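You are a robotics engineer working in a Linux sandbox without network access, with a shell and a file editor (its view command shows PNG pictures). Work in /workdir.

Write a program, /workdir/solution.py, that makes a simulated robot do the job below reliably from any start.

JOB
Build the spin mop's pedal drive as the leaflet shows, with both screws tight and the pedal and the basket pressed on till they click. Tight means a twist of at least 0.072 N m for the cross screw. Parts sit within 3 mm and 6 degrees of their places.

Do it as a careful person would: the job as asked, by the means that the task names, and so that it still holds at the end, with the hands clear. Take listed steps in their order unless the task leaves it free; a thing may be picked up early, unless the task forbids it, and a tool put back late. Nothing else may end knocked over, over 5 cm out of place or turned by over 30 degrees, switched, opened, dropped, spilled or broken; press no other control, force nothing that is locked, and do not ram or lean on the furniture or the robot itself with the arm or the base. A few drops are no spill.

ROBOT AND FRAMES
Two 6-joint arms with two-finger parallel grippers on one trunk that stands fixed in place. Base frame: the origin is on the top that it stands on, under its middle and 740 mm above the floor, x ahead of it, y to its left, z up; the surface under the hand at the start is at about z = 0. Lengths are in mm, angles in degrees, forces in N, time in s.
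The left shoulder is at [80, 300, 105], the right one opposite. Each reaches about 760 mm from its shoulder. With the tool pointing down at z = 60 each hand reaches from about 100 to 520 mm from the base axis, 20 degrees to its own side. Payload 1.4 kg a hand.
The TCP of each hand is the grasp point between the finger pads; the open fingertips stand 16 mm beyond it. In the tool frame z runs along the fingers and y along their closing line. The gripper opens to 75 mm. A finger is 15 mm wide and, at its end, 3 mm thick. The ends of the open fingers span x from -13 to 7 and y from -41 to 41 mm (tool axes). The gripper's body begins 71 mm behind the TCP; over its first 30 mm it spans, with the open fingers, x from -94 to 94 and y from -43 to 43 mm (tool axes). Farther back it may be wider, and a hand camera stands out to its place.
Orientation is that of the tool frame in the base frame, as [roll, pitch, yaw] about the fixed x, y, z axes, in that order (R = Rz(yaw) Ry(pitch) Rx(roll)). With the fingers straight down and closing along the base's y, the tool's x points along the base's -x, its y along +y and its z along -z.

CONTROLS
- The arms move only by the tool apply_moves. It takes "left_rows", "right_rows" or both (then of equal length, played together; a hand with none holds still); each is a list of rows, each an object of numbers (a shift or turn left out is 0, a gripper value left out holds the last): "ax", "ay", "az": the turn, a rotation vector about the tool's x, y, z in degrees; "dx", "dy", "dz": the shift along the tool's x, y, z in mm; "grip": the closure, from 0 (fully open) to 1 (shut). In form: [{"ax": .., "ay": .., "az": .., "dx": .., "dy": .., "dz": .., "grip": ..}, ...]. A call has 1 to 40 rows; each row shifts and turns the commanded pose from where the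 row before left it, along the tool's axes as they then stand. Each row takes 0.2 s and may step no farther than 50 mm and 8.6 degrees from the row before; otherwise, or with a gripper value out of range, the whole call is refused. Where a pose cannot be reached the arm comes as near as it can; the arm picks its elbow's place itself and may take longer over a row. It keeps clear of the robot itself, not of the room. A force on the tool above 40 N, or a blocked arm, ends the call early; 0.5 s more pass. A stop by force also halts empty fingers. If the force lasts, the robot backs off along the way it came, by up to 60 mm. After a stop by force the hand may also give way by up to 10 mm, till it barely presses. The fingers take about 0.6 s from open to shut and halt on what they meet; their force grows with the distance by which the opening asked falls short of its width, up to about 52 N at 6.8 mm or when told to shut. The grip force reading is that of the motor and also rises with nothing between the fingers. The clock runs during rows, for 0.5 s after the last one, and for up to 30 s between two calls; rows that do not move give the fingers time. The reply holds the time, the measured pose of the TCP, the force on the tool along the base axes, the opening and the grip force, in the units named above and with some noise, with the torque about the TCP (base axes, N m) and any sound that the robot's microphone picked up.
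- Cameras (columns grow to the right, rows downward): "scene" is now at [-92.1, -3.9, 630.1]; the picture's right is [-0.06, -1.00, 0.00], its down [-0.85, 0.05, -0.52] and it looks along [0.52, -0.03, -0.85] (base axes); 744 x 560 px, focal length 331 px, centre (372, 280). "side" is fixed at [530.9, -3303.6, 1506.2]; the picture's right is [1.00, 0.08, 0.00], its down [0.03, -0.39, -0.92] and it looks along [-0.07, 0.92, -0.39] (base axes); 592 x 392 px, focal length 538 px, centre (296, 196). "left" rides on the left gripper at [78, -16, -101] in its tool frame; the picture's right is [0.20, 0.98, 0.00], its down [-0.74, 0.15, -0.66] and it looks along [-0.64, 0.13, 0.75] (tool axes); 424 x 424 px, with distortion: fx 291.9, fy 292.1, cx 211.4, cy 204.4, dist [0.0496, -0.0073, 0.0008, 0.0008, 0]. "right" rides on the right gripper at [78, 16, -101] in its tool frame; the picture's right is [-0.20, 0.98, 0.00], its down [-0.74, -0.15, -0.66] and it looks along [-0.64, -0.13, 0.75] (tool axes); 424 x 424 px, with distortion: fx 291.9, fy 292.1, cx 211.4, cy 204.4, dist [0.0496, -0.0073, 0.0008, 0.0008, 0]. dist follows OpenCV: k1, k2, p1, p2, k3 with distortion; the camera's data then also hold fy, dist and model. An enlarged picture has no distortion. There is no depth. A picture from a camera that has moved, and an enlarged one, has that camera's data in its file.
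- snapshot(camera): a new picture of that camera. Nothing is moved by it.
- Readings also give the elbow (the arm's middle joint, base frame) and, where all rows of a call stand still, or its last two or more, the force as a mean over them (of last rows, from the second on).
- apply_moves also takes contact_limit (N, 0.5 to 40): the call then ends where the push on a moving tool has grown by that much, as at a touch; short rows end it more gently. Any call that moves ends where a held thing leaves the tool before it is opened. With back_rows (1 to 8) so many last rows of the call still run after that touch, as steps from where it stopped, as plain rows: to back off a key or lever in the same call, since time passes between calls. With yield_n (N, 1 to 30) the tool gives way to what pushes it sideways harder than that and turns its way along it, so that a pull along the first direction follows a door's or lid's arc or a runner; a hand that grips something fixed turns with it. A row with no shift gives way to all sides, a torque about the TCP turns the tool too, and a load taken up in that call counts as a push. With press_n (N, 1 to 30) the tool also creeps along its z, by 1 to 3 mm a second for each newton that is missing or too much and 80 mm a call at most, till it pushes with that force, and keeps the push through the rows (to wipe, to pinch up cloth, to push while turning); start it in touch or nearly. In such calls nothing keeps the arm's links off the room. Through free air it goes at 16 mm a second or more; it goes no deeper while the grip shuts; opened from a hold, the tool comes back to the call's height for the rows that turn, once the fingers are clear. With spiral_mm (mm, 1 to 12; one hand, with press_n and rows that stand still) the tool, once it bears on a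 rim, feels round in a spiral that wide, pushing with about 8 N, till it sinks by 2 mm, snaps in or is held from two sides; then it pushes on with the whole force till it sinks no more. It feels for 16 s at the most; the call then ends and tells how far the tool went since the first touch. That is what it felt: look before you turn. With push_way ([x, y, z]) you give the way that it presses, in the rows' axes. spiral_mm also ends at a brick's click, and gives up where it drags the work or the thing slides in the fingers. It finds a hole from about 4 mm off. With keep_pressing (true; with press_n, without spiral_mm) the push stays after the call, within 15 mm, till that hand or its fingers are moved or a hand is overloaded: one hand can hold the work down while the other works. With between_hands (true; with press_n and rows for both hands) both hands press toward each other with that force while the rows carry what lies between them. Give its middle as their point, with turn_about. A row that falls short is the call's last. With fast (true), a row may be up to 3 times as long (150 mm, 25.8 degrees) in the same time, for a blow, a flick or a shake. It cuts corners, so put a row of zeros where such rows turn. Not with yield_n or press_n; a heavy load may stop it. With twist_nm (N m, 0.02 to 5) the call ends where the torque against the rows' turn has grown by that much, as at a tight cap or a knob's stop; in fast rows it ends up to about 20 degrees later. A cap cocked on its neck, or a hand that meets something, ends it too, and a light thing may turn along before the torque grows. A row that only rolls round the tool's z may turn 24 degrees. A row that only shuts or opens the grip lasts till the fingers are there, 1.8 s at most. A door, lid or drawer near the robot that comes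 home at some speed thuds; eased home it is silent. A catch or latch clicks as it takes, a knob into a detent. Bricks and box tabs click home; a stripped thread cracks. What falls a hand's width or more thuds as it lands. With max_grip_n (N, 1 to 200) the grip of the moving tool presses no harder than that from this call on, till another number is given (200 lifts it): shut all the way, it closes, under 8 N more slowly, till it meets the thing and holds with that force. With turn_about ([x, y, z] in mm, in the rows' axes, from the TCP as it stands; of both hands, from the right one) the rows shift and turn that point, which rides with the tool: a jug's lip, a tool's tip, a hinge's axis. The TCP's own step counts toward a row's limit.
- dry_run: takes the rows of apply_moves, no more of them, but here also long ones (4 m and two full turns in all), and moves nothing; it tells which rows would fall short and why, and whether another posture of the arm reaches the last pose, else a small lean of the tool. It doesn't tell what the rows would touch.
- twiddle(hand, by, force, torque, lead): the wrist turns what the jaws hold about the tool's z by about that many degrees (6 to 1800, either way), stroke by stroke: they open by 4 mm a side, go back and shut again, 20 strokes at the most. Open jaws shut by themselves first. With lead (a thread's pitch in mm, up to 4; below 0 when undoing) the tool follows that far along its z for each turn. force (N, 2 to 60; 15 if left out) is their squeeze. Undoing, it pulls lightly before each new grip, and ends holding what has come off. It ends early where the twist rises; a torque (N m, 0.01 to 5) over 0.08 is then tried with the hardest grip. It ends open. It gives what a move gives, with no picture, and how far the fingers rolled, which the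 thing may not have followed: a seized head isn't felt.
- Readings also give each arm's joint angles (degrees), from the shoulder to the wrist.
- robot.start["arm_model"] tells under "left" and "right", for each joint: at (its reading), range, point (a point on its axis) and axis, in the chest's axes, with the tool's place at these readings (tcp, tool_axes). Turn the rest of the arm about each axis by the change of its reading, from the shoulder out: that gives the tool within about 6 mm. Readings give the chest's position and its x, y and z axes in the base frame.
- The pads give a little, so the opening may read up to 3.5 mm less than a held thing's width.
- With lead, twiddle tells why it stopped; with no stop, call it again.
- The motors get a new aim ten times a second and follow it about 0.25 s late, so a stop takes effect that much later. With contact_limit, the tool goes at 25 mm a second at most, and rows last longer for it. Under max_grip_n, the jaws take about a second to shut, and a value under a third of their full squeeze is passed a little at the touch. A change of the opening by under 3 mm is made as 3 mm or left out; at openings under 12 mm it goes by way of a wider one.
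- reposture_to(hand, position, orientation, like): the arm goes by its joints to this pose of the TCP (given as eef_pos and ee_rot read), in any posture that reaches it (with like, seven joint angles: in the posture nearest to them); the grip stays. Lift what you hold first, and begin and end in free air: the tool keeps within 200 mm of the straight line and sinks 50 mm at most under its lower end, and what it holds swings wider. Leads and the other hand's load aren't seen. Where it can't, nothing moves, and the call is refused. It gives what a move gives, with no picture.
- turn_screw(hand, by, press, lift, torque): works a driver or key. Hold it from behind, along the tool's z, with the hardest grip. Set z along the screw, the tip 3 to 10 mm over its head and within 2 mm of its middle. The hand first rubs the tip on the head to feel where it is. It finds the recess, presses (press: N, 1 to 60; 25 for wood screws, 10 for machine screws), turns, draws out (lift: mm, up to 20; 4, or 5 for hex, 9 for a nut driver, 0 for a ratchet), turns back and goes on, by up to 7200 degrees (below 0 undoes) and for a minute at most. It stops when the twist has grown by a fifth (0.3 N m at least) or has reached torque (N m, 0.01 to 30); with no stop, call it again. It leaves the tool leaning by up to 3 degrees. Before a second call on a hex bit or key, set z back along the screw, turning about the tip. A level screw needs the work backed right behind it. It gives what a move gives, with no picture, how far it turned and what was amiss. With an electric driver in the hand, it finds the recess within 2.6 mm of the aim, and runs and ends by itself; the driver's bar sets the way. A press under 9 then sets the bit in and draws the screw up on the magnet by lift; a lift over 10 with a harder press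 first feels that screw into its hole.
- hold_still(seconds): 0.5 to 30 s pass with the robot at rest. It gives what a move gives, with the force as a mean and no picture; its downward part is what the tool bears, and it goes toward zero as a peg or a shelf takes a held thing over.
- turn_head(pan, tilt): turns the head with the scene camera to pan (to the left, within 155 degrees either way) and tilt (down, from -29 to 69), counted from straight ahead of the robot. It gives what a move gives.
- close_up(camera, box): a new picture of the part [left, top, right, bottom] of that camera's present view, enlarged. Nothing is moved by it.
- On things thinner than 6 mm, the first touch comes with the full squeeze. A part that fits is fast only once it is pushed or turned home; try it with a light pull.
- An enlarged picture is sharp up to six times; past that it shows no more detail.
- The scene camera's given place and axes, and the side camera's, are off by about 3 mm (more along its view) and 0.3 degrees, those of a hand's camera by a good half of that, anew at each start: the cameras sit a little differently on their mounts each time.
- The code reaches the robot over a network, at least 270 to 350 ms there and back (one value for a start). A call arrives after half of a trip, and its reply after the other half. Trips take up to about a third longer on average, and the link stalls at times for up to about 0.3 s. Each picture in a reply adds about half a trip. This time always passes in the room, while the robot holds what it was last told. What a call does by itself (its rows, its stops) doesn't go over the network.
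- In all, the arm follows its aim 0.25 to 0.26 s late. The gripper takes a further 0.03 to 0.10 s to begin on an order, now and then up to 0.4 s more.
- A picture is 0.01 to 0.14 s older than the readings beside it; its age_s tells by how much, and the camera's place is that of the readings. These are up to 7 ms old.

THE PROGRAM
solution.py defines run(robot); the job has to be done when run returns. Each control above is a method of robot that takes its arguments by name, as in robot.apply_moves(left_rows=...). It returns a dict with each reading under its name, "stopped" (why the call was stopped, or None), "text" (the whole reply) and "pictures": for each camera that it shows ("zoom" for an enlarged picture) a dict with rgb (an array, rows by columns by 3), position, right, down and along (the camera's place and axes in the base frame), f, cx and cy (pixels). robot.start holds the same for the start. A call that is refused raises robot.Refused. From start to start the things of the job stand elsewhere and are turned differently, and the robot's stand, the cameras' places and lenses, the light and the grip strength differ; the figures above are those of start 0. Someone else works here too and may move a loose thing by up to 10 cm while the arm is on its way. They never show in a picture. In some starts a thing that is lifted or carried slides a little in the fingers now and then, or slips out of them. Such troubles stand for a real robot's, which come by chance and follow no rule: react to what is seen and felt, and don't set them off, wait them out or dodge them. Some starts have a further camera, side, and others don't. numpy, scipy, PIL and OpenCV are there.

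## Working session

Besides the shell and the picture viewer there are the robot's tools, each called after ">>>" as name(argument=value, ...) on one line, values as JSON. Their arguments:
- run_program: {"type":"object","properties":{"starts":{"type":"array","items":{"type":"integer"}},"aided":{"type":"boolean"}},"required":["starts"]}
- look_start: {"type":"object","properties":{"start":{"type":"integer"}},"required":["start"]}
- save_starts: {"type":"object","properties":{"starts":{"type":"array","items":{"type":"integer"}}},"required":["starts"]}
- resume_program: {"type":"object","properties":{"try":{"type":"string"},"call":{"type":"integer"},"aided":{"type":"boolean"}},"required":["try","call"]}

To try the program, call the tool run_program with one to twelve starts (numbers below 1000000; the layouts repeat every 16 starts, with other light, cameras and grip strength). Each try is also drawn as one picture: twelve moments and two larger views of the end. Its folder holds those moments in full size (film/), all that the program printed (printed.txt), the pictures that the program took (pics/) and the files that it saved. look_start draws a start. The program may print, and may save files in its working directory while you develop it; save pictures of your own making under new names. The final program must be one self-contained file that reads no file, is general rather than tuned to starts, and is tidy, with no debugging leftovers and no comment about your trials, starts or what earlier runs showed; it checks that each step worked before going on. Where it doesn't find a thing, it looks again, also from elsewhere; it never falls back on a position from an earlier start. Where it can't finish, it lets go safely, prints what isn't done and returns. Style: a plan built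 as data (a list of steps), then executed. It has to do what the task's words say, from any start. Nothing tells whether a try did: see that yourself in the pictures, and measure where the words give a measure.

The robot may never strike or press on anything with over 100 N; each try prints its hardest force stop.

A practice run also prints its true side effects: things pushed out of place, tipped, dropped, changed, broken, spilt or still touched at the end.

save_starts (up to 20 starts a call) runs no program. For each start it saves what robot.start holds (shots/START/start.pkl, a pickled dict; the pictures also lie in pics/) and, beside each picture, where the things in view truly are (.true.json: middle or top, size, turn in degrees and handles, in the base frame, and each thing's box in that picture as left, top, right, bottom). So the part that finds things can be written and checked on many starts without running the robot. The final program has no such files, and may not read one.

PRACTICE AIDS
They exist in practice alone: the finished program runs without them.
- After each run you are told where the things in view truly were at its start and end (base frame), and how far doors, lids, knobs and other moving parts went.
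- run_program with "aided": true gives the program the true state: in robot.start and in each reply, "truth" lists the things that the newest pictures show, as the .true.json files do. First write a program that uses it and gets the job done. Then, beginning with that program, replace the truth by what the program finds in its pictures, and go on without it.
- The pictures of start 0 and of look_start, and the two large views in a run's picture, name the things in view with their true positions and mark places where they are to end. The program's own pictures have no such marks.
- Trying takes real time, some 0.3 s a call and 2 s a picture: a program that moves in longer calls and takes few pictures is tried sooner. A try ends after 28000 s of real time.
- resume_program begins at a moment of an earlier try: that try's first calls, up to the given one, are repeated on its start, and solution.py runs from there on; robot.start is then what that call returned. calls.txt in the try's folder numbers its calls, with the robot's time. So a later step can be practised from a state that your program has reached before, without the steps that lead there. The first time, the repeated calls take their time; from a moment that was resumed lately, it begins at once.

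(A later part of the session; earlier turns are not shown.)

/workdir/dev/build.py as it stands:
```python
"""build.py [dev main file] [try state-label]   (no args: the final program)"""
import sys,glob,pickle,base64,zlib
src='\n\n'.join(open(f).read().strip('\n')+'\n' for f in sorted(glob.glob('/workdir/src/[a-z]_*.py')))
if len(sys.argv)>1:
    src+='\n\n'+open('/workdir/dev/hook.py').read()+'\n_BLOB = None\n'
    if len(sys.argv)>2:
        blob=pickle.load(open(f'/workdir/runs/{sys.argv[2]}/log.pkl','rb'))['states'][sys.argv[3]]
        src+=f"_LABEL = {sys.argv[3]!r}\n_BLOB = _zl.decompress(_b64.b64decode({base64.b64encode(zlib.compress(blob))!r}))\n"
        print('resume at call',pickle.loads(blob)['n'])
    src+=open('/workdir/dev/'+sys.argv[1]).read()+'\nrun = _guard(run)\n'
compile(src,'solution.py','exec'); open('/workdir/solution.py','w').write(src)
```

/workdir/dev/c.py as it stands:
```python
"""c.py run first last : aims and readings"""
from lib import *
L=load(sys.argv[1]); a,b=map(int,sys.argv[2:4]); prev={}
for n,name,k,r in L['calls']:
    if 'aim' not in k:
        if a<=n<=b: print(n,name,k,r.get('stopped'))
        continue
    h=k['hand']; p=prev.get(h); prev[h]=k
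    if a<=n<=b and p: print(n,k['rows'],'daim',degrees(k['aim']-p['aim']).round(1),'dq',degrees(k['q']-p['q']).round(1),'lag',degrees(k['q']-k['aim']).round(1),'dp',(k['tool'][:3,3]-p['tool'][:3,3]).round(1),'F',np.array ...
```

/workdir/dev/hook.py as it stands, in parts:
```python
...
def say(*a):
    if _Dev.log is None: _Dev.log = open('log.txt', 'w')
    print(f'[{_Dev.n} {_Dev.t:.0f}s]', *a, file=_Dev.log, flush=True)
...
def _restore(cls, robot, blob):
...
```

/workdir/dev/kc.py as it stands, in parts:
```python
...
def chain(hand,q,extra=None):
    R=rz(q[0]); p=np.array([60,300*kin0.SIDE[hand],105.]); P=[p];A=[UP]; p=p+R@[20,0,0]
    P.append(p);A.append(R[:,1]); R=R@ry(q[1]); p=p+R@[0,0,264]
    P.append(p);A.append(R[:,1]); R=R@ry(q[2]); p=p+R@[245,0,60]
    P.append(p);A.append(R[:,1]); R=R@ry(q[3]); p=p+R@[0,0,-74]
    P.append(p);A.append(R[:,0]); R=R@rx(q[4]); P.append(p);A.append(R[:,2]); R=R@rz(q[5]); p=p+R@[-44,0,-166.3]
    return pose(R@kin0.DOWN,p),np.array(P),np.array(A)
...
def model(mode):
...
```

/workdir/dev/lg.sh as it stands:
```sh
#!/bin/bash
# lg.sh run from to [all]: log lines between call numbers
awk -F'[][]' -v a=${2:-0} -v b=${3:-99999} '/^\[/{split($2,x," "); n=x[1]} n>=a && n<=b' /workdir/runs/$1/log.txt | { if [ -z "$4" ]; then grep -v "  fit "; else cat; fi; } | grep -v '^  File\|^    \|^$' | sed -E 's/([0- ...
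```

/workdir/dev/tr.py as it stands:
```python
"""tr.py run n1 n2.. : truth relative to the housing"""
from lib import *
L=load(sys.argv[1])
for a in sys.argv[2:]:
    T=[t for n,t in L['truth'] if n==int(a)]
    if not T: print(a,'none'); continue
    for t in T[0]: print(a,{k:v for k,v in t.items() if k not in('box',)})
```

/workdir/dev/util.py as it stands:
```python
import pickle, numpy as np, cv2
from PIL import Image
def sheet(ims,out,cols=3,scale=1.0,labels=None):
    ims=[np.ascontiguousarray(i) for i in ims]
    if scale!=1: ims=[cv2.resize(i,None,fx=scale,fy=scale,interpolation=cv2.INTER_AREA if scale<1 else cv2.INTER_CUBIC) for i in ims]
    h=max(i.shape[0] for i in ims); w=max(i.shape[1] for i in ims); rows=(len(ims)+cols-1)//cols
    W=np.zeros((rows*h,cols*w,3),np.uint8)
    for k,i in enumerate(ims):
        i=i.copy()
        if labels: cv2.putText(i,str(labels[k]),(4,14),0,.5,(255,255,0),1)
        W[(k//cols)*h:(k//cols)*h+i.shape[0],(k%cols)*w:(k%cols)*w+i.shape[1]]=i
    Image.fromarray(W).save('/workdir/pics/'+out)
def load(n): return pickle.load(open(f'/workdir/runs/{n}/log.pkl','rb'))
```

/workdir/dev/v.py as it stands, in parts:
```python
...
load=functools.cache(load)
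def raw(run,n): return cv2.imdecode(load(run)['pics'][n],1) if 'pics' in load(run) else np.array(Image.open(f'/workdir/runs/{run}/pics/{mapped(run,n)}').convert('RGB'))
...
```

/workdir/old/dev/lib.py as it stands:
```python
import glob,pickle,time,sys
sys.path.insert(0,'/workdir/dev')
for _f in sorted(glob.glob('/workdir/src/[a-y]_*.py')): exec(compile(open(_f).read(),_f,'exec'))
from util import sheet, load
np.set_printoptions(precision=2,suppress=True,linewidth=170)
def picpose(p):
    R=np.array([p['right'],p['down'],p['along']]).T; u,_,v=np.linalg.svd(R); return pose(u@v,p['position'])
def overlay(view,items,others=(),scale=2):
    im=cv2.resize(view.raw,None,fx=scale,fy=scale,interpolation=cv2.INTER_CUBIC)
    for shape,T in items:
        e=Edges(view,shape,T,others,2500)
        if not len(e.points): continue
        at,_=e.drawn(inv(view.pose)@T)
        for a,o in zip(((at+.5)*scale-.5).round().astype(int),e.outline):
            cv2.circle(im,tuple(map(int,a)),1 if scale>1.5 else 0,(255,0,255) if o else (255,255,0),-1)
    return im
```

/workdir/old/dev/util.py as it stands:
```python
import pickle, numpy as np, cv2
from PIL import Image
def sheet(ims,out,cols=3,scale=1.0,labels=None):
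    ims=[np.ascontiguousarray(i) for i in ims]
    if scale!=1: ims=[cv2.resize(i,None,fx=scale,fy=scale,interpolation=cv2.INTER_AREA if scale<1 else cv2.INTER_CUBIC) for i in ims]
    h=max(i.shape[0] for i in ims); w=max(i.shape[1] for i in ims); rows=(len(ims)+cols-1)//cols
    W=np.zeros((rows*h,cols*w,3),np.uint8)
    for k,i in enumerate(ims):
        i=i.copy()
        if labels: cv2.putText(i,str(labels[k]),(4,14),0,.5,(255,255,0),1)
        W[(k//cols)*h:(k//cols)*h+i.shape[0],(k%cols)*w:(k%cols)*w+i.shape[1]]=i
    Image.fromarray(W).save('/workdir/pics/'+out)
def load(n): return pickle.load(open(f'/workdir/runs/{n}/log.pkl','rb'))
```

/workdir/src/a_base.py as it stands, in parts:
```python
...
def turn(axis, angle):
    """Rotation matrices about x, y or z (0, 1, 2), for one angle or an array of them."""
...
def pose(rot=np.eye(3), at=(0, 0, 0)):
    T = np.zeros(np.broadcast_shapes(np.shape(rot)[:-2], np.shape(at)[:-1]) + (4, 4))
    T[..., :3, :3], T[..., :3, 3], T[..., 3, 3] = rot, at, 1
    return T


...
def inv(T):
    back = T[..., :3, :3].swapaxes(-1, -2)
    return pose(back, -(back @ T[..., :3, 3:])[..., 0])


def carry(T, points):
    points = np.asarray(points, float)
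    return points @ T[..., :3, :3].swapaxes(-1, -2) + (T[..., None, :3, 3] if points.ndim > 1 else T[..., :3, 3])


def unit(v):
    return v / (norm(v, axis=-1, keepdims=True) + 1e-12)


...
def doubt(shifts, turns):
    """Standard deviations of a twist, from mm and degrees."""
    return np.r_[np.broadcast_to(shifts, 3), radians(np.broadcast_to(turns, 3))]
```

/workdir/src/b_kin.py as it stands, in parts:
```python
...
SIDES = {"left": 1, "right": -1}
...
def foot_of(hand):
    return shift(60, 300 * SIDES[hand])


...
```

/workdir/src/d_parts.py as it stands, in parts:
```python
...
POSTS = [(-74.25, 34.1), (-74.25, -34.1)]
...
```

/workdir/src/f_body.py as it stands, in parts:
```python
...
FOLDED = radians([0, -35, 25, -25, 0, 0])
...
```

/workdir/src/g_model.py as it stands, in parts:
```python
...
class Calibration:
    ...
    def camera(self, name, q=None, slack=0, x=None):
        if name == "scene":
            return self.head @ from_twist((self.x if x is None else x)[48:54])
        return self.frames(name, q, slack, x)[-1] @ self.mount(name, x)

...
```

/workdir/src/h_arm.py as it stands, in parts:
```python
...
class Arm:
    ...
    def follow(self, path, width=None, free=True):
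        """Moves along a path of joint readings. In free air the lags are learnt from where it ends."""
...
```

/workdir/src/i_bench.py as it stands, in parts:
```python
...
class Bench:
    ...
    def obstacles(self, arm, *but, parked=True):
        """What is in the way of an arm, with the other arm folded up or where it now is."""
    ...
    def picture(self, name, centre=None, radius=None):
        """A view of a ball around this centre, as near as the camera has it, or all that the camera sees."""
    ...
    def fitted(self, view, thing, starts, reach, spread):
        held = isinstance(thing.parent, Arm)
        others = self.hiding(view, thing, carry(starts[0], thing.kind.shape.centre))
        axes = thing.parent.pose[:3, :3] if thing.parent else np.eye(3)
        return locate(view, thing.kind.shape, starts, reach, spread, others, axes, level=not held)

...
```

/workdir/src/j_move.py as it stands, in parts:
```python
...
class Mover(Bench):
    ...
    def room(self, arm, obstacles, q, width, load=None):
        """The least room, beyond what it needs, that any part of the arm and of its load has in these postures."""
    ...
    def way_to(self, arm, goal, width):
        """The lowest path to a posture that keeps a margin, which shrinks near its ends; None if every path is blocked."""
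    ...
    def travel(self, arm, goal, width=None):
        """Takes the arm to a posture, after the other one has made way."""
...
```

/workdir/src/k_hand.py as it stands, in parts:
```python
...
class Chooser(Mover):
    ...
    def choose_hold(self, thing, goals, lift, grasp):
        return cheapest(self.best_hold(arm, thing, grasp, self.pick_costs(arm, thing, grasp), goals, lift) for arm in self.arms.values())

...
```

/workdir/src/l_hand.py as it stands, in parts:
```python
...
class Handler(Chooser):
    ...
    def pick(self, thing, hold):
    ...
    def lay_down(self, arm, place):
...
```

View /workdir/pics/a.png

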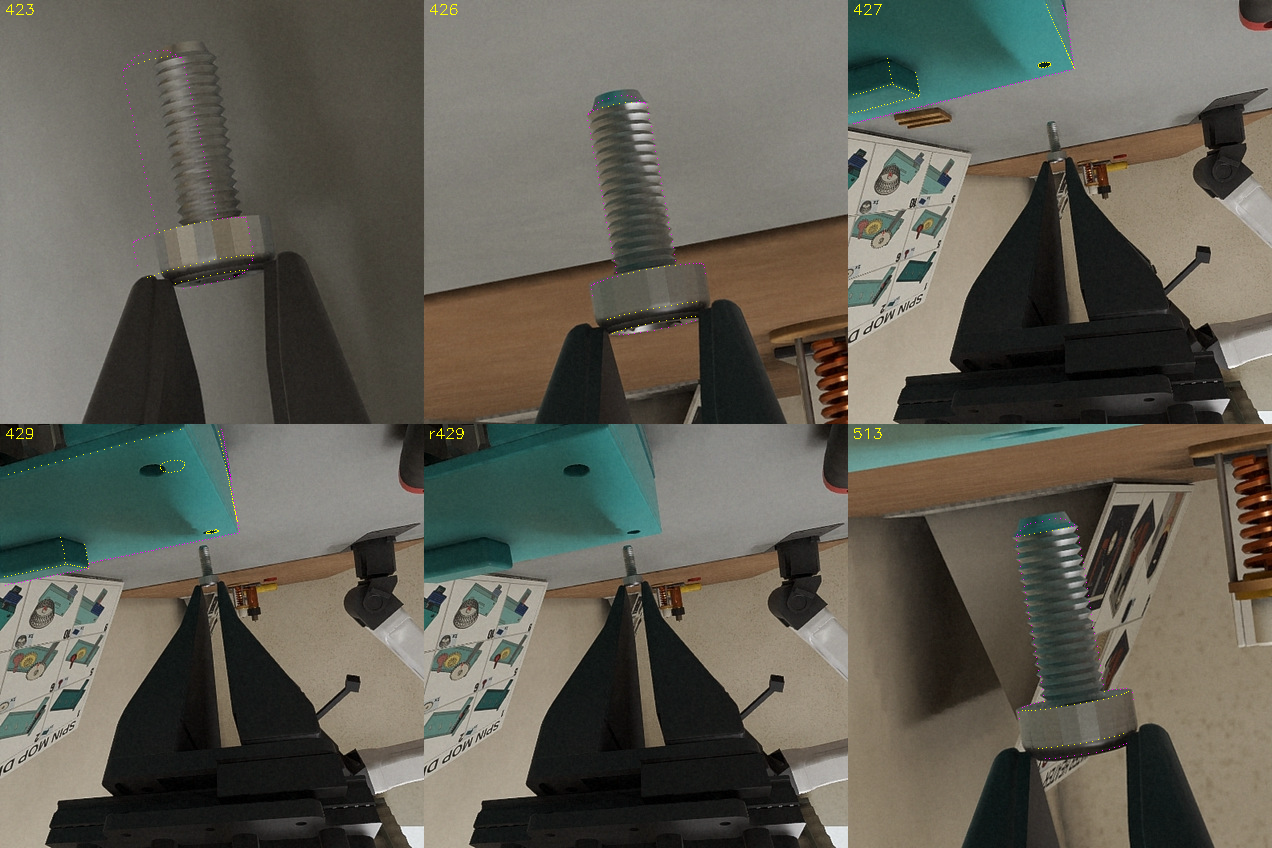

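```bash
cd /workdir/dev && ./lg.sh 024_start22 408 422 all | cut -c1-140; python c.py 024_start22 411 422 | cut -c1-175;  python v.py 024_start22 410 413 424
```

```text
[408 605s] fit right cover 1.00/0.93 sh0.60 d [2. 1.4 0.4] r [-0.1 0. 0.1]
[408 605s] confirm True [ 2. 1.4 0.3 -0.1 0. 0.1]
[408 605s] === STATE 7 screw 1
[408 605s] screw 1 direct 11.31 relay 14.96
[410 612s] fit right screw 1 0.61/0.62 sh1.00 d [ 0.1 0.3 -0.3] r [-0.6 -1.8 -0.8]
[410 612s] fit right screw 1 0.59/0.61 sh1.00 d [-0.2 0.1 -2.2] r [-0.9 -1.6 0.6]
[412 615s] fit right screw 1 0.54/0.57 sh1.00 d [-0.8 -0.1 -2.4] r [-1.4 0.3 -0.4]
[412 615s] fit right screw 1 0.55/0.58 sh1.00 d [ 0. -0. 0.] r [ 0. 0.2 -0.1]
[413 615s] fit right screw 1 0.68/0.69 sh1.00 d [-0.2 -0.1 -1. ] r [-1.4 -0.1 -0.7]
[413 615s] fit right screw 1 0.61/0.65 sh1.00 d [0. 0. 0.3] r [ 0.2 0.6 -0.3]
[415 620s] settled after 2
[420 625s] pick short 0.75 miss [-1.99 -0.02 -1.82]
[421 627s] closed 7.4
411 6 daim [ 1.8 -4.8 10.7 -9.7  0.5 -1.6] dq [ 1.5 -3.7 10.  -9.6  0.3 -1.3] lag [-0.5  0.   0.3  0.2 -0.7  0.1] dp [  7.1  13.5 -25.2] F [-1. -2.  0.] w 19.1
414 7 daim [ 0.   0.   0.   0.1 -0.5  0. ] dq [0.2 0.  0.2 0.4 0.5 0. ] lag [-0.3  0.   0.4  0.5  0.4  0.1] dp [2.2 2.4 0.7] F [ 0.  1. -1.] w 19.1
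415 7 daim [ 0.   0.   0.  -0.3 -0.2  0. ] dq [ 0.  -0.1 -0.  -0.3 -0.3  0.1] lag [-0.3 -0.   0.4  0.5  0.3  0.2] dp [-0.4 -1.5 -0.5] F [ 0.  0. -2.] w 19.1
416 1 daim [0.  1.2 0.  0.  0.  0. ] dq [-0.2  0.3 -0.1 -0.2 -0.1 -0. ] lag [-0.4 -0.9  0.3  0.2  0.2  0.2] dp [-0.1 -0.7 -1.8] F [1. 2. 1.] w 19.1
417 1 daim [0.  1.1 0.  0.  0.  0. ] dq [ 0.1  1.1 -0.  -0.  -0.2 -0.1] lag [-0.4 -0.9  0.3  0.2  0.1  0.1] dp [-0.5  1.3 -4.2] F [0. 3. 1.] w 19.1
418 1 daim [0.  1.1 0.  0.  0.  0. ] dq [ 0.   1.   0.  -0.2 -0.   0.1] lag [-0.3 -1.   0.3 -0.   0.   0.2] dp [-0.1  0.8 -4.3] F [-0.  0.  1.] w 19.1
419 1 daim [0.  1.1 0.  0.  0.  0. ] dq [-0.   0.9 -0.  -0.   0.   0.1] lag [-0.4 -1.2  0.3 -0.   0.   0.2] dp [ 0.   1.2 -3.4] F [0. 2. 2.] w 19.1
420 1 daim [0.  1.1 0.  0.  0.  0. ] dq [ 0.1  0.4 -0.4  0.4 -0.1 -0.1] lag [-0.3 -1.8 -0.1  0.4 -0.   0.1] dp [-0.2 -0.1 -0. ] F [-1. -0.  4.] w 19.1
421 1 daim [0. 0. 0. 0. 0. 0.] dq [-0.2  0.5  0.   0.9 -0.1  0.1] lag [-0.4 -1.3 -0.1  1.3 -0.1  0.2] dp [-0.3  4.   0.2] F [-1.  2.  2.] w 7.4
422 6 daim [-0.1 -4.1 -3.3  6.3  0.4  0.1] dq [ 0.  -2.4 -2.6  4.6  0.1 -0. ] lag [-0.3  0.5  0.6 -0.4 -0.4  0.1] dp [-0.2 -1.2 24. ] F [ 0. -0. -3.] w 7.4
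```

View /workdir/pics/a.png

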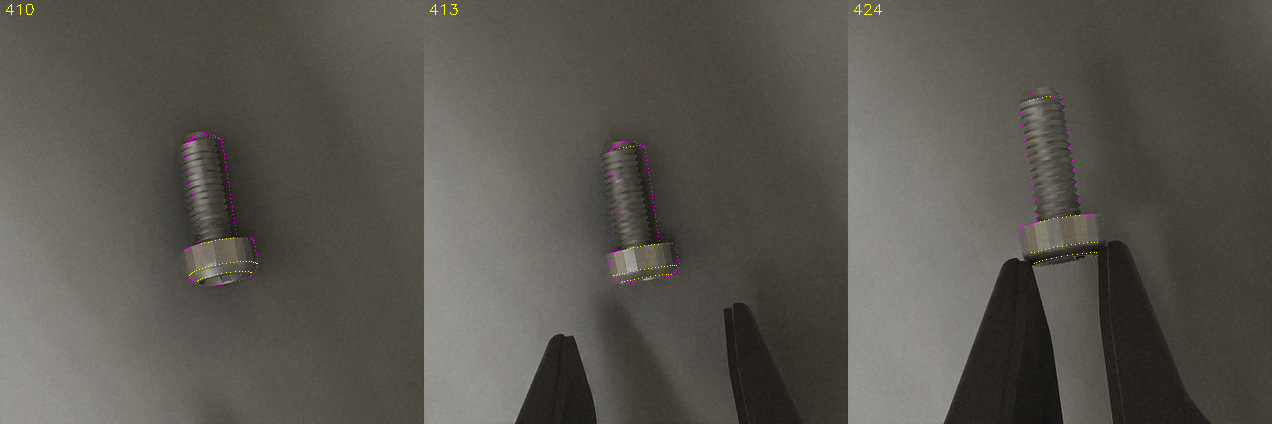

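```bash
cd /workdir/dev && python - <<'E'
from v import *
L=load('024_start22')
for F in L['fits']:
    if F['name']=='screw 1' and F['n']>=410:
        T=inv(F['hand'][1])@F['found']; S=inv(F['hand'][1])@F['starts'][0]
        print(F['n'],'head',carry(T,[0,0,15.5]),'axis',T[:3,2],'start',carry(S,[0,0,15.5]),'tool x,z world',F['hand'][1][:3,0],F['hand'][1][:3,2])
for n,_,k,r in L['calls']:
    if n in(419,420,421): print(n,carry(k['tool'],[[-3.5,0,16],[6.5,0,16]]).ravel())
print([carry(F['found'],[[0,0,15.5],[0,0,0]]).ravel() for F in L['fits'] if F['n']==413])
E
```

```text
410 head [ 6.57  2.52 57.99] axis [-0.82 -0.01 -0.57] start [ 6.41  2.63 57.59] tool x,z world [0.25 0.87 0.42] [ 0.12  0.4  -0.91]
410 head [ 5.67  2.3  59.99] axis [-0.82 -0.01 -0.58] start [ 6.57  2.52 57.99] tool x,z world [0.25 0.87 0.42] [ 0.12  0.4  -0.91]
412 head [ 4.14 -1.35 30.29] axis [-0.84 -0.   -0.55] start [ 5.19 -0.56 28.31] tool x,z world [0.25 0.89 0.37] [ 0.12  0.35 -0.93]
412 head [ 4.15 -1.34 30.25] axis [-0.84 -0.   -0.55] start [ 4.14 -1.35 30.29] tool x,z world [0.25 0.89 0.37] [ 0.12  0.35 -0.93]
413 head [ 4.78 -0.87 29.08] axis [-0.84 -0.01 -0.55] start [ 5.19 -0.56 28.31] tool x,z world [0.25 0.89 0.37] [ 0.12  0.35 -0.93]
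413 head [ 4.94 -0.89 28.78] axis [-0.84 -0.01 -0.55] start [ 4.78 -0.87 29.08] tool x,z world [0.25 0.89 0.37] [ 0.12  0.35 -0.93]
423 head [ 6.12 -2.01 14.69] axis [-0.8   0.05 -0.6 ] start [ 2.25  0.   13.49] tool x,z world [0.25 0.86 0.44] [ 0.12  0.42 -0.9 ]
424 head [ 5.12 -0.42 16.34] axis [-0.79  0.   -0.61] start [ 2.25  0.   13.49] tool x,z world [0.25 0.86 0.44] [ 0.12  0.42 -0.9 ]
426 head [ 5.31 -0.31 15.92] axis [-0.8   0.02 -0.6 ] start [ 5.6  -0.16 15.38] tool x,z world [-0.05 -0.61 -0.79] [ 0.07  0.78 -0.62]
444 head [ 4.4  -0.69 17.73] axis [-0.82  0.   -0.57] start [ 5.61 -0.33 15.41] tool x,z world [-0.05 -0.6  -0.8 ] [ 0.07  0.8  -0.6 ]
457 head [ 5.15 -0.49 16.15] axis [-0.83  0.   -0.55] start [ 5.62 -0.43 15.73] tool x,z world [-0.05 -0.56 -0.82] [ 0.11  0.82 -0.57]
472 head [ 5.39 -0.5  15.64] axis [-0.83  0.   -0.55] start [ 5.35 -0.38 15.83] tool x,z world [-0.06 -0.55 -0.83] [ 0.13  0.82 -0.55]
492 head [ 3.6  -0.78 19.52] axis [-0.9   0.   -0.44] start [ 5.28 -0.3  15.84] tool x,z world [-0.04 -0.54 -0.84] [ 0.07  0.84 -0.54]
502 head [ 4.88 -0.72 16.67] axis [-0.88 -0.02 -0.47] start [ 5.47 -0.37 16.8 ] tool x,z world [-0.01 -0.46 -0.89] [ 0.07  0.89 -0.46]
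503 head [ 5.18 -0.63 16.12] axis [-0.89 -0.02 -0.46] start [ 5.47 -0.37 16.8 ] tool x,z world [-0.01 -0.46 -0.89] [ 0.07  0.89 -0.46]
513 head [ 4.78 -0.55 16.85] axis [-0.9  -0.02 -0.44] start [ 5.05 -0.64 16.35] tool x,z world [-0.02 -0.44 -0.9 ] [ 0.11  0.89 -0.44]
419 [ 103.33 -532.3    -0.32  105.8  -523.54    3.82]
420 [ 103.12 -532.31   -0.32  105.61 -523.59    3.89]
421 [ 102.77 -527.93   -0.08  105.25 -519.31    4.35]
[array([ 105.16, -524.4 ,    3.84,  109.61, -509.87,    0.81]), array([ 105.14, -524.36,    4.18,  109.64, -509.84,    1.15])]
```

```bash
cd /workdir/dev && python tr.py 024_start22 353 407 408 513| grep -i "housing\|cover\|screw'\|spindle" | cut -c1-260; ./lg.sh 024_start22 370 408 all | cut -c1-140;  python v.py 024_start22 374 407 408
```

```text
353 {'name': 'gear housing', 'centre': [336.0, -201.0, 18.0], 'size': [172.0, 152.0, 36.0], 'yaw': 0.0, 'tilt': 0, 'foot_top_z': [0.0, 36.0]}
353 {'name': 'red spindle', 'centre': [396.0, -171.0, 37.0], 'size': [34.0, 34.0, 64.0], 'yaw': -4.0, 'tilt': 0, 'foot_top_z': [5.0, 69.0]}
353 {'name': 'gear cover', 'centre': [370.0, 179.0, 19.0], 'size': [172.0, 94.0, 38.0], 'yaw': 86.0, 'tilt': 0, 'foot_top_z': [0.0, 38.0]}
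407 {'name': 'gear housing', 'centre': [338.0, -201.0, 18.0], 'size': [172.0, 152.0, 36.0], 'yaw': 0.0, 'tilt': 0, 'foot_top_z': [0.0, 36.0]}
407 {'name': 'red spindle', 'centre': [399.0, -170.0, 37.0], 'size': [34.0, 34.0, 64.0], 'yaw': -3.0, 'tilt': 0, 'foot_top_z': [5.0, 69.0]}
407 {'name': 'gear cover', 'centre': [339.0, -171.0, 32.0], 'size': [172.0, 94.0, 38.0], 'yaw': 0.0, 'tilt': 0, 'foot_top_z': [13.0, 51.0]}
408 {'name': 'gear housing', 'centre': [338.0, -201.0, 18.0], 'size': [172.0, 152.0, 36.0], 'yaw': 0.0, 'tilt': 0, 'foot_top_z': [0.0, 36.0]}
408 {'name': 'red spindle', 'centre': [399.0, -170.0, 37.0], 'size': [34.0, 34.0, 64.0], 'yaw': -3.0, 'tilt': 0, 'foot_top_z': [5.0, 69.0]}
408 {'name': 'gear cover', 'centre': [339.0, -171.0, 32.0], 'size': [172.0, 94.0, 38.0], 'yaw': 0.0, 'tilt': 0, 'foot_top_z': [13.0, 51.0]}
513 {'name': 'gear housing', 'centre': [338.0, -201.0, 18.0], 'size': [172.0, 152.0, 36.0], 'yaw': 0.0, 'tilt': 0, 'foot_top_z': [0.0, 36.0]}
513 {'name': 'red spindle', 'centre': [399.0, -170.0, 37.0], 'size': [34.0, 34.0, 64.0], 'yaw': -3.0, 'tilt': 0, 'foot_top_z': [5.0, 69.0]}
513 {'name': 'gear cover', 'centre': [339.0, -171.0, 32.0], 'size': [172.0, 94.0, 38.0], 'yaw': 0.0, 'tilt': 0, 'foot_top_z': [13.0, 51.0]}
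513 {'name': 'cross screw', 'centre': [263.0, -144.0, 55.0], 'size': [9.0, 9.0, 18.0], 'yaw': -68.0, 'tilt': 1, 'foot_top_z': [45.0, 64.0]}
[371 549s] fit right cover (held) 1.00/0.91 sh0.57 d [ 0.6 -0.1 -0.3] r [-1.2 -0.1 0.1]
[373 554s] fit right cover (held) 1.00/0.93 sh0.57 d [ 0. -0.1 -0.1] r [0. 0. 0.1]
[374 557s] cover right tilt 30.05 q [ 30. -11. 26. -40. -14. -30.]
[382 574s] settled after 7
[382 574s] lined up 33 [ 0.9 1.1 39.5 1.7 -1. -0.2]
[387 579s] sunk 27 [-2.5 -0.6 26.2 0.4 1.5 -0.3] [-3. -1.1 -1.4]
[389 582s] fit right cover (held) 0.99/0.92 sh0.56 d [ 0. -0. 0.] r [0.1 0. 0.1]
[393 591s] settled after 3
[393 591s] lined up 3 [ 1.8 0.7 10.3 0.7 -1.6 0. ]
[401 599s] sunk -1.5 [ 1.4 1.4 0.2 -0.3 0.1 0.3] [-2. -1.2 2.4]
[406 605s] fit right housing 0.00/0.00 sh0.00 d [0. 0. 0.] r [0. 0. 0.]
[407 605s] fit right housing 1.00/1.00 sh0.01 d [0.1 0. 1.9] r [ 1.3 -0.2 1.8]
[408 605s] fit right cover 1.00/0.93 sh0.60 d [2. 1.4 0.4] r [-0.1 0. 0.1]
[408 605s] confirm True [ 2. 1.4 0.3 -0.1 0. 0.1]
[408 605s] === STATE 7 screw 1
[408 605s] screw 1 direct 11.31 relay 14.96Traceback (most recent call last):
  File "/workdir/dev/v.py", line 19, in <module>
    if a[0]=='r' or not Fs: im=raw(run,n)
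                               ~~~^^^^^^^
  File "/workdir/dev/v.py", line 7, in raw
    def raw(run,n): return cv2.imdecode(load(run)['pics'][n],1) if 'pics' in load(run) else np.array(Image.open(f'/workdir/runs/{run}/pics/{mapped(run,n)}').convert('RGB'))
                                        ~~~~~~~~~~~~~~~~~^^^
KeyError: 374
```

View /workdir/pics/a.png

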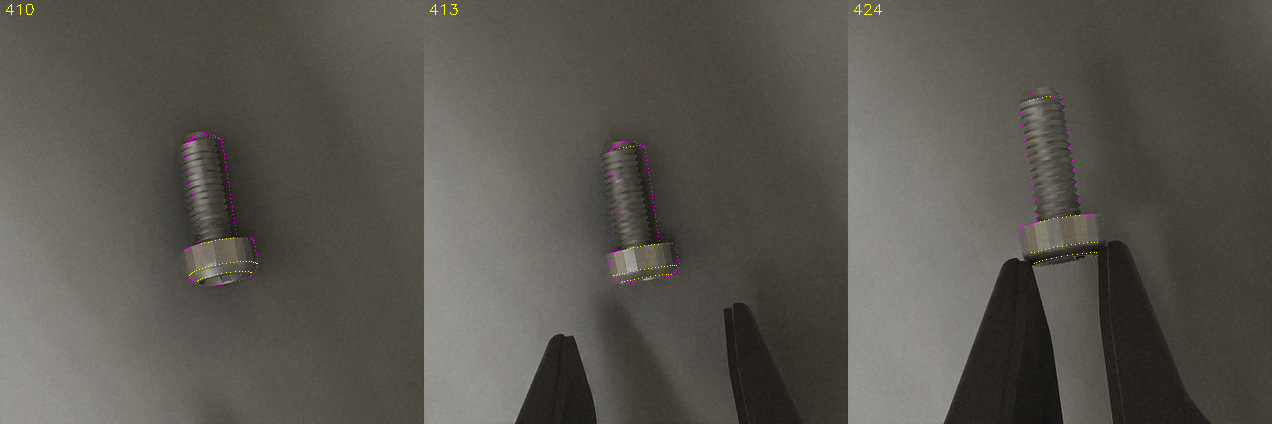

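```bash
cd /workdir && cat > dev/m8.py <<'E'
def run(robot):
    b=_restore(Builder,robot,_BLOB); rng=np.random.default_rng(1)
    for name in ('cover','basket','pedal'):
      try:
        thing=b.things[name]; home=thing.pose.copy(); hold=b.choose_hold(thing,home[None],40,thing.kind.grasps[0]); say(name,hold.cost)
        b.pick(thing,hold); arm=hold.arm; other=next(a for a in b.arms.values() if a is not arm); s=SIDES[arm.hand]
        b.travel(arm,radians([-10*s,-15,5,-10,-80*s,0])); say('down is',-thing.pose[:3,2],thing.pose[:3,3])
        q=rng.uniform(radians([-60,-40,-40,-120,-85,-110]),radians([60,30,50,-5,85,110]),(200000,6))
        C=b.model.camera(other.hand,q); loc=carry(inv(C),thing.pose[:3,3]); d=norm(loc,axis=1); face=unit(C[:,:3,3]-thing.pose[:3,3])@-thing.pose[:3,2]
        ok=np.flatnonzero((d>200)&(d<300)&(loc[:,2]/d>.93)&(loc[:,1]<-.1*d)&(face>.85)&(face<.95))
        ok=ok[b.room(other,b.obstacles(other,parked=False),q[ok],30)>25]; k=ok[np.argmin(norm(q[ok]-FOLDED,axis=1))]
        other.follow(b.way_to(other,q[k],75),30)
        v=b.picture(other.hand,thing.pose[:3,3],thing.kind.shape.radius+10); b.fitted(v,thing,[thing.pose],12,doubt(4,2))
        for p in ([(*POSTS[0],15),(59.9,2,15)] if name=='cover' else [(0,0,0)]): b.picture(other.hand,carry(thing.pose,p),28); say('zoom')
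        b.lay_down(arm,home)
      except Trouble as e: say('trouble',e)
E
python dev/build.py m8.py 024_start22 '6 cover'
```

```text
resume at call 353
```

>>> resume_program(try="024_start22", call=353, aided=true)

```text
start 22: the program ran to its end; ended at 576 s after 36 calls; force stops 0; side effects: none; picture: runs/025_start22/film.png
truly, at the start (base frame, mm): gear housing middle [352.0, -212.0, 18.0], turned -111.0 degrees; toothed bar middle [316.0, -6.0, 10.0], turned 42.0 degrees; return spring middle [421.0, -4.0, 12.0], turned 79.0 degrees; yellow gear middle [70.0, -436.0, 15.0], turned 136.0 degrees; red spindle middle [584.0, -381.0, 32.0], turned -43.0 degrees; white gear middle [160.0, 74.0, 15.0], turned 80.0 degrees; gear cover middle [370.0, 179.0, 19.0], turned 86.0 degrees; spin basket middle [341.0, -558.0, 31.0], turned -66.0 degrees; pedal middle [599.0, -289.0, 8.0], turned 104.0 degrees; screw block middle [220.0, -473.0, 6.0], turned -90.0 degrees; cross screwdriver middle [176.0, -185.0, 15.0], turned -74.0 degrees; spring rest middle [421.0, -5.0, 5.0], turned -101.0 degrees; leaflet middle [589.0, 11.0, 133.0], turned -90.0 degrees
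truly, at the end (base frame, mm): gear housing middle [336.0, -201.0, 18.0], turned 0.0 degrees; toothed bar middle [287.0, -215.0, 15.0], turned 0.0 degrees; yellow gear middle [353.0, -170.0, 20.0], turned -15.0 degrees; red spindle middle [396.0, -171.0, 37.0], turned -4.0 degrees; white gear middle [305.0, -170.0, 20.0], turned 31.0 degrees; gear cover middle [369.0, 178.0, 19.0], turned 86.0 degrees; spin basket middle [341.0, -558.0, 31.0], turned -66.0 degrees; pedal middle [599.0, -289.0, 8.0], turned 104.0 degrees; spring rest middle [421.0, -4.0, 5.0], turned -101.0 degrees; cross screwdriver middle [176.0, -185.0, 15.0], turned -74.0 degrees; leaflet middle [589.0, 11.0, 133.0], turned -90.0 degrees; screw block middle [220.0, -473.0, 6.0], turned -90.0 degrees
AttributeError: 'NoneType' object has no attribute 'copy'
```

```bash
cd /workdir/dev && ./lg.sh 025_start22 0 999 all | cut -c1-140; N=$(grep zoom ../runs/025_start22/log.txt | head -1 | sed 's/\[\([0-9]*\) .*/\1/'); python v.py 025_start22 r$((N-1)) $N $((N+1))
```

```text
[353 0s] cover 1.78
[356 524s] fit left cover 1.00/0.98 sh0.56 d [ 1.7 -0.6 0.3] r [0. 0.5 0.1]
[358 527s] fit left cover 1.00/0.98 sh0.50 d [-1. 0.5 -0. ] r [ 0. -0. -0.]
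[362 536s] settled after 4
[367 541s] pick short -2.80 miss [ 0.65 -0.94 2.81]
[368 543s] closed 15.2
[370 545s] fit left cover (held) 1.00/0.97 sh0.47 d [ 0.5 0.7 -0.2] r [-0.9 0. -0.1]
[371 550s] down is [-0.12 -0.97 -0.2 ] [194.88 71.5 334.94]
[373 553s] fit right cover (held) 0.92/0.93 sh0.40 d [-0.8 -2.3 1.1] r [-1.1 -0.1 0.4]
[374 553s] zoom
[375 553s] zoom
[378 562s] fit left cover (held) 1.00/0.96 sh0.47 d [-0. -0. -0.] r [0.2 0. 0. ]
[389 576s] fit left cover 1.00/0.98 sh0.57 d [ 0.9 -0.4 -0.5] r [-0.1 0.1 0. ]
[389 576s] Traceback (most recent call last):
AttributeError: 'NoneType' object has no attribute 'copy'
[389 576s] cpu 1.47
```

View /workdir/pics/a.png

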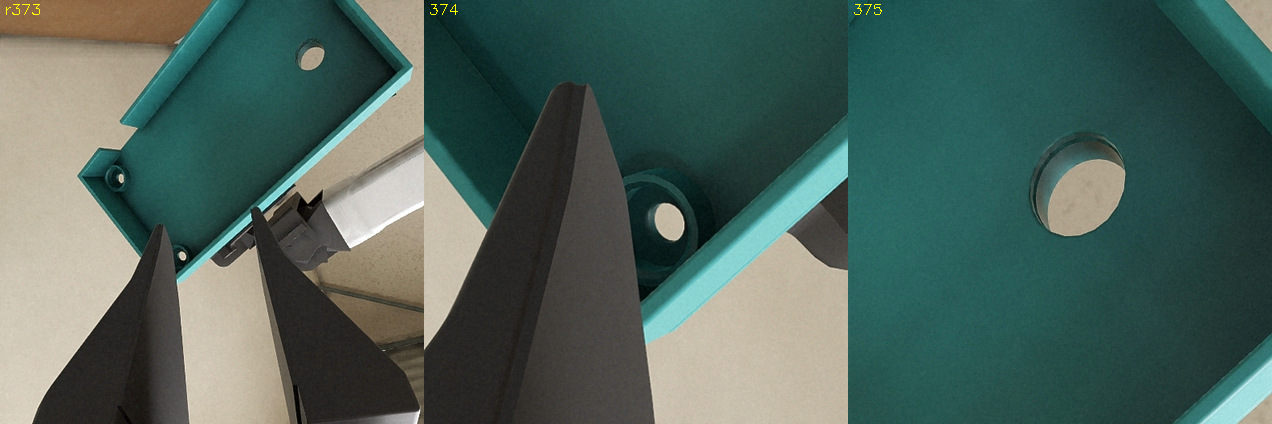

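```bash
cd /workdir && sed -i "s/for name in ('cover','basket','pedal')/for name in ('basket','pedal','spindle','white gear')/; s/carry(thing.pose,p),28)/carry(thing.pose,p),20)/; s/loc\[:,1\]<-.1\*d/loc[:,1]<-.25*d/; s/loc\[:,2\]\/d>.93/loc[:,2]\/d>.9/" dev/m8.py && python dev/build.py m8.py 024_start23 '1 bar'
```

```text
resume at call 134
```

>>> resume_program(try="024_start23", call=134)

```text
start 23: the program ran to its end; ended at 386 s after 132 calls; force stops 0; side effects: none; picture: runs/026_start23/film.png
truly, at the start (base frame, mm): gear housing middle [406.0, -89.0, 18.0], turned 114.0 degrees; toothed bar middle [137.0, 98.0, 10.0], turned -109.0 degrees; return spring middle [458.0, 86.0, 12.0], turned 121.0 degrees; yellow gear middle [142.0, 6.0, 15.0], turned 127.0 degrees; red spindle middle [202.0, -227.0, 32.0], turned -136.0 degrees; white gear middle [335.0, 225.0, 15.0], turned 175.0 degrees; gear cover middle [280.0, 353.0, 19.0], turned 19.0 degrees; cross screw middle [361.0, -447.0, 3.0], turned -90.0 degrees; spin basket middle [369.0, -341.0, 31.0], turned -95.0 degrees; pedal middle [589.0, -246.0, 8.0], turned 121.0 degrees; screw block middle [258.0, -324.0, 6.0], turned -90.0 degrees; spring rest middle [459.0, 85.0, 5.0], turned -59.0 degrees; leaflet middle [625.0, 162.0, 133.0], turned -90.0 degrees; cross screwdriver middle [238.0, -59.0, 15.0], turned -90.0 degrees
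truly, at the end (base frame, mm): gear housing middle [302.0, 59.0, 18.0], turned -90.0 degrees; toothed bar middle [137.0, 98.0, 10.0], turned -109.0 degrees; return spring middle [458.0, 86.0, 12.0], turned 121.0 degrees; yellow gear middle [142.0, 6.0, 15.0], turned 127.0 degrees; red spindle middle [203.0, -226.0, 32.0], turned -136.0 degrees; white gear middle [334.0, 223.0, 15.0], turned 175.0 degrees; gear cover middle [280.0, 353.0, 19.0], turned 19.0 degrees; cross screw middle [361.0, -447.0, 3.0], turned -90.0 degrees; spin basket middle [369.0, -340.0, 31.0], turned -91.0 degrees; pedal middle [585.0, -244.0, 8.0], turned 121.0 degrees; screw block middle [258.0, -324.0, 6.0], turned -90.0 degrees; spring rest middle [459.0, 85.0, 5.0], turned -59.0 degrees; leaflet middle [625.0, 162.0, 133.0], turned -90.0 degrees; cross screwdriver middle [238.0, -59.0, 15.0], turned -90.0 degrees
```

```bash
cd /workdir/dev && ./lg.sh 026_start23 0 205 all | cut -c1-120; N=$(grep zoom ../runs/026_start23/log.txt | sed 's/\[\([0-9]*\) .*/\1/'); set -- $N; python v.py 026_start23 $(($1-1)) $1 $(($2-1)) $2 $3 $4
```

```text
[134 0s] basket 0.88
[136 169s] fit right basket 0.99/0.77 sh0.91 d [ 1.3 -2. -0.4] r [-0.1 0. -1.1]
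[138 173s] fit right basket 0.82/0.71 sh0.69 d [ 0.5 -0.3 1.8] r [ 0.3 -0. -3.2]
[138 173s] settled after 0
[141 176s] pick short 0.24 miss [ 1.83 1.17 -0.5 ]
[142 178s] closed 15.4
[144 180s] fit right basket (held) 0.77/0.67 sh0.57 d [ 1.4 -0.3 1.4] r [-0.2 0.3 0.9]
[145 184s] down is [-0.26 0.94 -0.21] [207. -81.46 340.06]
[147 188s] fit left basket (held) 0.87/0.96 sh0.35 d [ 1.3 11.5 -5.6] r [ 1.1 -0.9 0.7]
[148 188s] zoom
[151 196s] fit right basket (held) 0.89/0.68 sh0.57 d [ 0.4 -0.2 2.8] r [-0.3 -0.9 1.2]
[162 210s] fit right basket 1.00/0.77 sh0.91 d [ 1.6 -0.2 -1. ] r [-0.1 -0.1 1.6]
[162 210s] pedal 5.23
[164 216s] fit right pedal 0.98/0.75 sh1.00 d [ 7.5 -2.8 1.4] r [-0.3 -1.3 -0.3]
[166 219s] fit right pedal 0.99/0.63 sh1.00 d [-0.8 -0.4 0.9] r [ 0.1 -0.3 -0.3]
[168 224s] settled after 2
[171 227s] pick short -1.93 miss [-1.64 2.66 1.54]
[172 228s] closed 31.2
[174 230s] fit right pedal (held) 0.95/0.67 sh0.92 d [ 0.3 -0.1 -0.7] r [ 0.5 0.3 -0.6]
[175 236s] down is [ 0.12 0.99 -0.08] [213.72 -89.61 342.01]
[177 240s] fit left pedal (held) 0.00/0.00 sh0.00 d [0. 0. 0.] r [0. 0. 0.]
[178 240s] zoom
[181 250s] fit right pedal (held) 0.95/0.64 sh0.92 d [-0. 0. -0.1] r [ 0.1 -0. 0.2]
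[193 265s] fit right pedal 0.96/0.73 sh1.00 d [ 0.3 1.5 -0.3] r [ 0.3 -0.8 -0. ]
[193 265s] spindle 1.59
[195 270s] fit right spindle 0.91/0.89 sh1.00 d [-1.5 1.3 0. ] r [-0.2 0.6 0.1]
[197 273s] fit right spindle 0.96/0.87 sh1.00 d [0.8 0.6 0.1] r [-0.1 0.4 0.1]
[197 273s] settled after 0
[202 279s] pick short -0.56 miss [ 1.61 -0.01 0.8 ]
[203 280s] closed 11.6
[205 283s] fit right spindle (held) 0.99/0.87 sh0.82 d [ 0.6 -0.1 0. ] r [-0.5 0.5 -0.2]
```

View /workdir/pics/a.png

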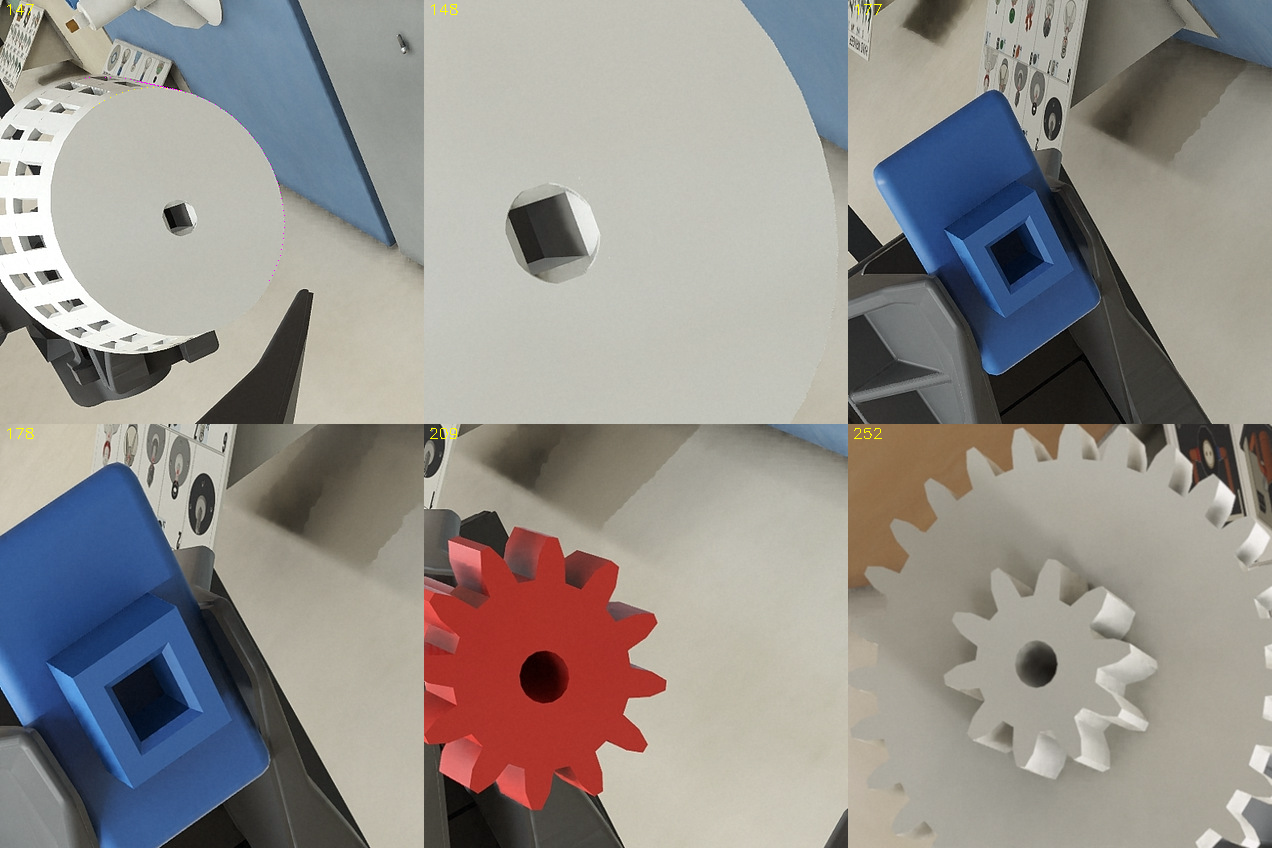

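```bash
cd /workdir/dev && cat > t26.py <<'E'
from lib import *
rows=[]
for run in sys.argv[1:]:
    C=[(n,k,r) for n,_,k,r in load(run)['calls'] if 'aim' in k]
    i=1
    while i<len(C):
        def issink(i): d=C[i][1]['aim']-C[i-1][1]['aim']; return C[i][1]['hand']==C[i-1][1]['hand'] and C[i][1]['rows']==1 and d[1]>1e-4 and np.abs(np.delete(d,1)).max()<1e-9
        if issink(i):
            j=i
            while j<len(C) and issink(j) and (j==i or (C[j][1]['q']-C[j][1]['aim'])[1]>-radians(1.3) and C[j][2][C[j][1]['hand']+'_contact_force'][2]<2.5): j+=1
            a,b=C[i-1][1],C[j-1][1]; q=a['q'].copy(); T=chain(foot_of(a['hand']),b['q'])[-1]
            qs=q+np.outer(np.linspace(0,.3,3000),np.eye(6)[1]); P=carry(chain(foot_of(a['hand']),qs)[-1],[0,0,14]); p=carry(T,[0,0,14]); k=np.argmin(np.abs(P[:,2]-p[2])); e=(p-P[k])@turn(2,q[0])
            rows.append(np.r_[e[:2],degrees(a['q']-a['aim'])[:5],degrees(b['q']-a['q'])[[0,2,3,4]],a['rows'],j-i,degrees(q[1])])
            while j<len(C) and issink(j): j+=1
            i=j
        i+=1
R=np.array(rows); np.set_printoptions(precision=1)
for r in R[np.argsort(-norm(R[:,:2],axis=1))][:14]: print('err',r[:2],'lag',r[2:7],'dq0234',r[7:11],r[11:])
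np.set_printoptions(precision=2); print(len(R),'mean',R[:,:2].mean(0),'sd',R[:,:2].std(0)); print('dq mean',R[:,7:11].mean(0),'sd',R[:,7:11].std(0))
for j,l in zip(range(7,11),(2,4,5,6)):
    c=np.polyfit(R[:,l],R[:,j],1); print(j-7,c,np.std(R[:,j]-np.polyval(c,R[:,l])))
E
python t26.py 024_start22 024_start23 025_start22 026_start23
```

```text
err [ 3.2 -0.1] lag [-0.  -0.1  0.2  0.4 -0.3] dq0234 [-0.   0.  -0.7 -0. ] [ 7.  4. 24.]
err [ 3.1 -0.3] lag [ 0.1  0.  -0.3  0.7 -0.1] dq0234 [-0.1  0.1 -0.8  0.1] [ 7.   1.  22.6]
err [ 2.7 -1.4] lag [-0.3 -0.   0.4  0.5  0.3] dq0234 [-0.1 -0.1 -0.5 -0.3] [ 7.   4.  25.3]
err [2.8 0.2] lag [ 0.2  0.3  0.2  0.5 -0.5] dq0234 [-0.  -0.4 -0.3  0.2] [  7.   8. -10.]
err [-1.5 -1.7] lag [ 0.  -0.3  0.  -0.2  0.5] dq0234 [-0.   0.3  0.  -0.5] [ 7.   2.  13.2]
err [-1.9 -0.8] lag [-0.2 -0.2 -0.2  0.4  0.2] dq0234 [-0.3 -0.1  0.5 -0. ] [  7.    6.  -15.4]
err [ 1.8 -0.3] lag [-0.1  0.   0.2  0.2 -0. ] dq0234 [-0.   0.  -0.4 -0.1] [ 7.   2.  17.4]
err [-0.8  1.5] lag [-0.2  0.5 -0.1  0.2 -0.2] dq0234 [ 0.1  0.6 -0.4  0.2] [ 7.   1.  41.4]
err [-1.7 -0.3] lag [-0.3  0.4 -0.3 -0.5  0. ] dq0234 [ 0.   0.3  0.1 -0.1] [  7.    3.  -12.9]
err [-1.2  0.9] lag [-0.1 -0.  -0.2 -0.2 -0.4] dq0234 [0.1 0.1 0.1 0.1] [7.  3.  4.2]
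err [-1.4 -0.4] lag [ 0.1 -0.4 -0.5  0.6 -0.1] dq0234 [-0.2  0.6 -0.4  0.2] [11.   3.   7.3]
err [-1.3 -0.1] lag [ 0.2 -0.4  0.4 -0.4 -0.2] dq0234 [ 0.   0.1  0.2 -0.1] [ 7.   1.  51.1]
err [0.6 1.1] lag [-0.   0.  -0.2  0.2 -0.5] dq0234 [ 0.2  0.  -0.2  0.1] [ 7.   3.  -4.8]
err [0.1 1.3] lag [ 0.2  0.3  0.  -0.2 -0.6] dq0234 [ 0.1 -0.1  0.1  0.2] [7.  3.  6.3]
56 mean [0.1  0.01] sd [1.12 0.63]
dq mean [-0.03  0.14 -0.16  0.05] sd [0.11 0.38 0.38 0.19]
0 [-0.1  -0.02] 0.10846910445594068
1 [-0.61  0.05] 0.3134643201291645
2 [-0.7   0.04] 0.28039515020814504
3 [-0.38  0.03] 0.15324684524080331
```

```bash
cd /workdir/dev && grep -n "housing" ../runs/024_start30/log.txt | head; python - <<'E'
from lib import *
from v import raw
L=load('024_start30'); ns=sorted(L['pics']); 
for first in (ns[0],):
    t=[raw('024_start30',first+k) for k in range(4)]; sheet([np.vstack([np.hstack(t[:2]),np.hstack(t[2:])])[::1,::1]],'a.png',1,.7,['30'])
L=load('024_start16'); print([ (n,degrees(k['q']).round()) for n,_,k,r in L['calls'][-3:]])
E
```

```text
34:[75 111s] === STATE 0 housing
69:    costs = self.site_costs(np.r_[[housing.pose], sites[some]], plan) + np.r_[-4, np.exp(3 - room[some] / 12)]
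[(72, array([ 50.,  27., -12., -17., -33., -57.])), (75, array([ 41.,  18., -15., -10., -10., 100.])), (78, array([ 23.,  24., -11., -21.,  17.,  -8.]))]
```

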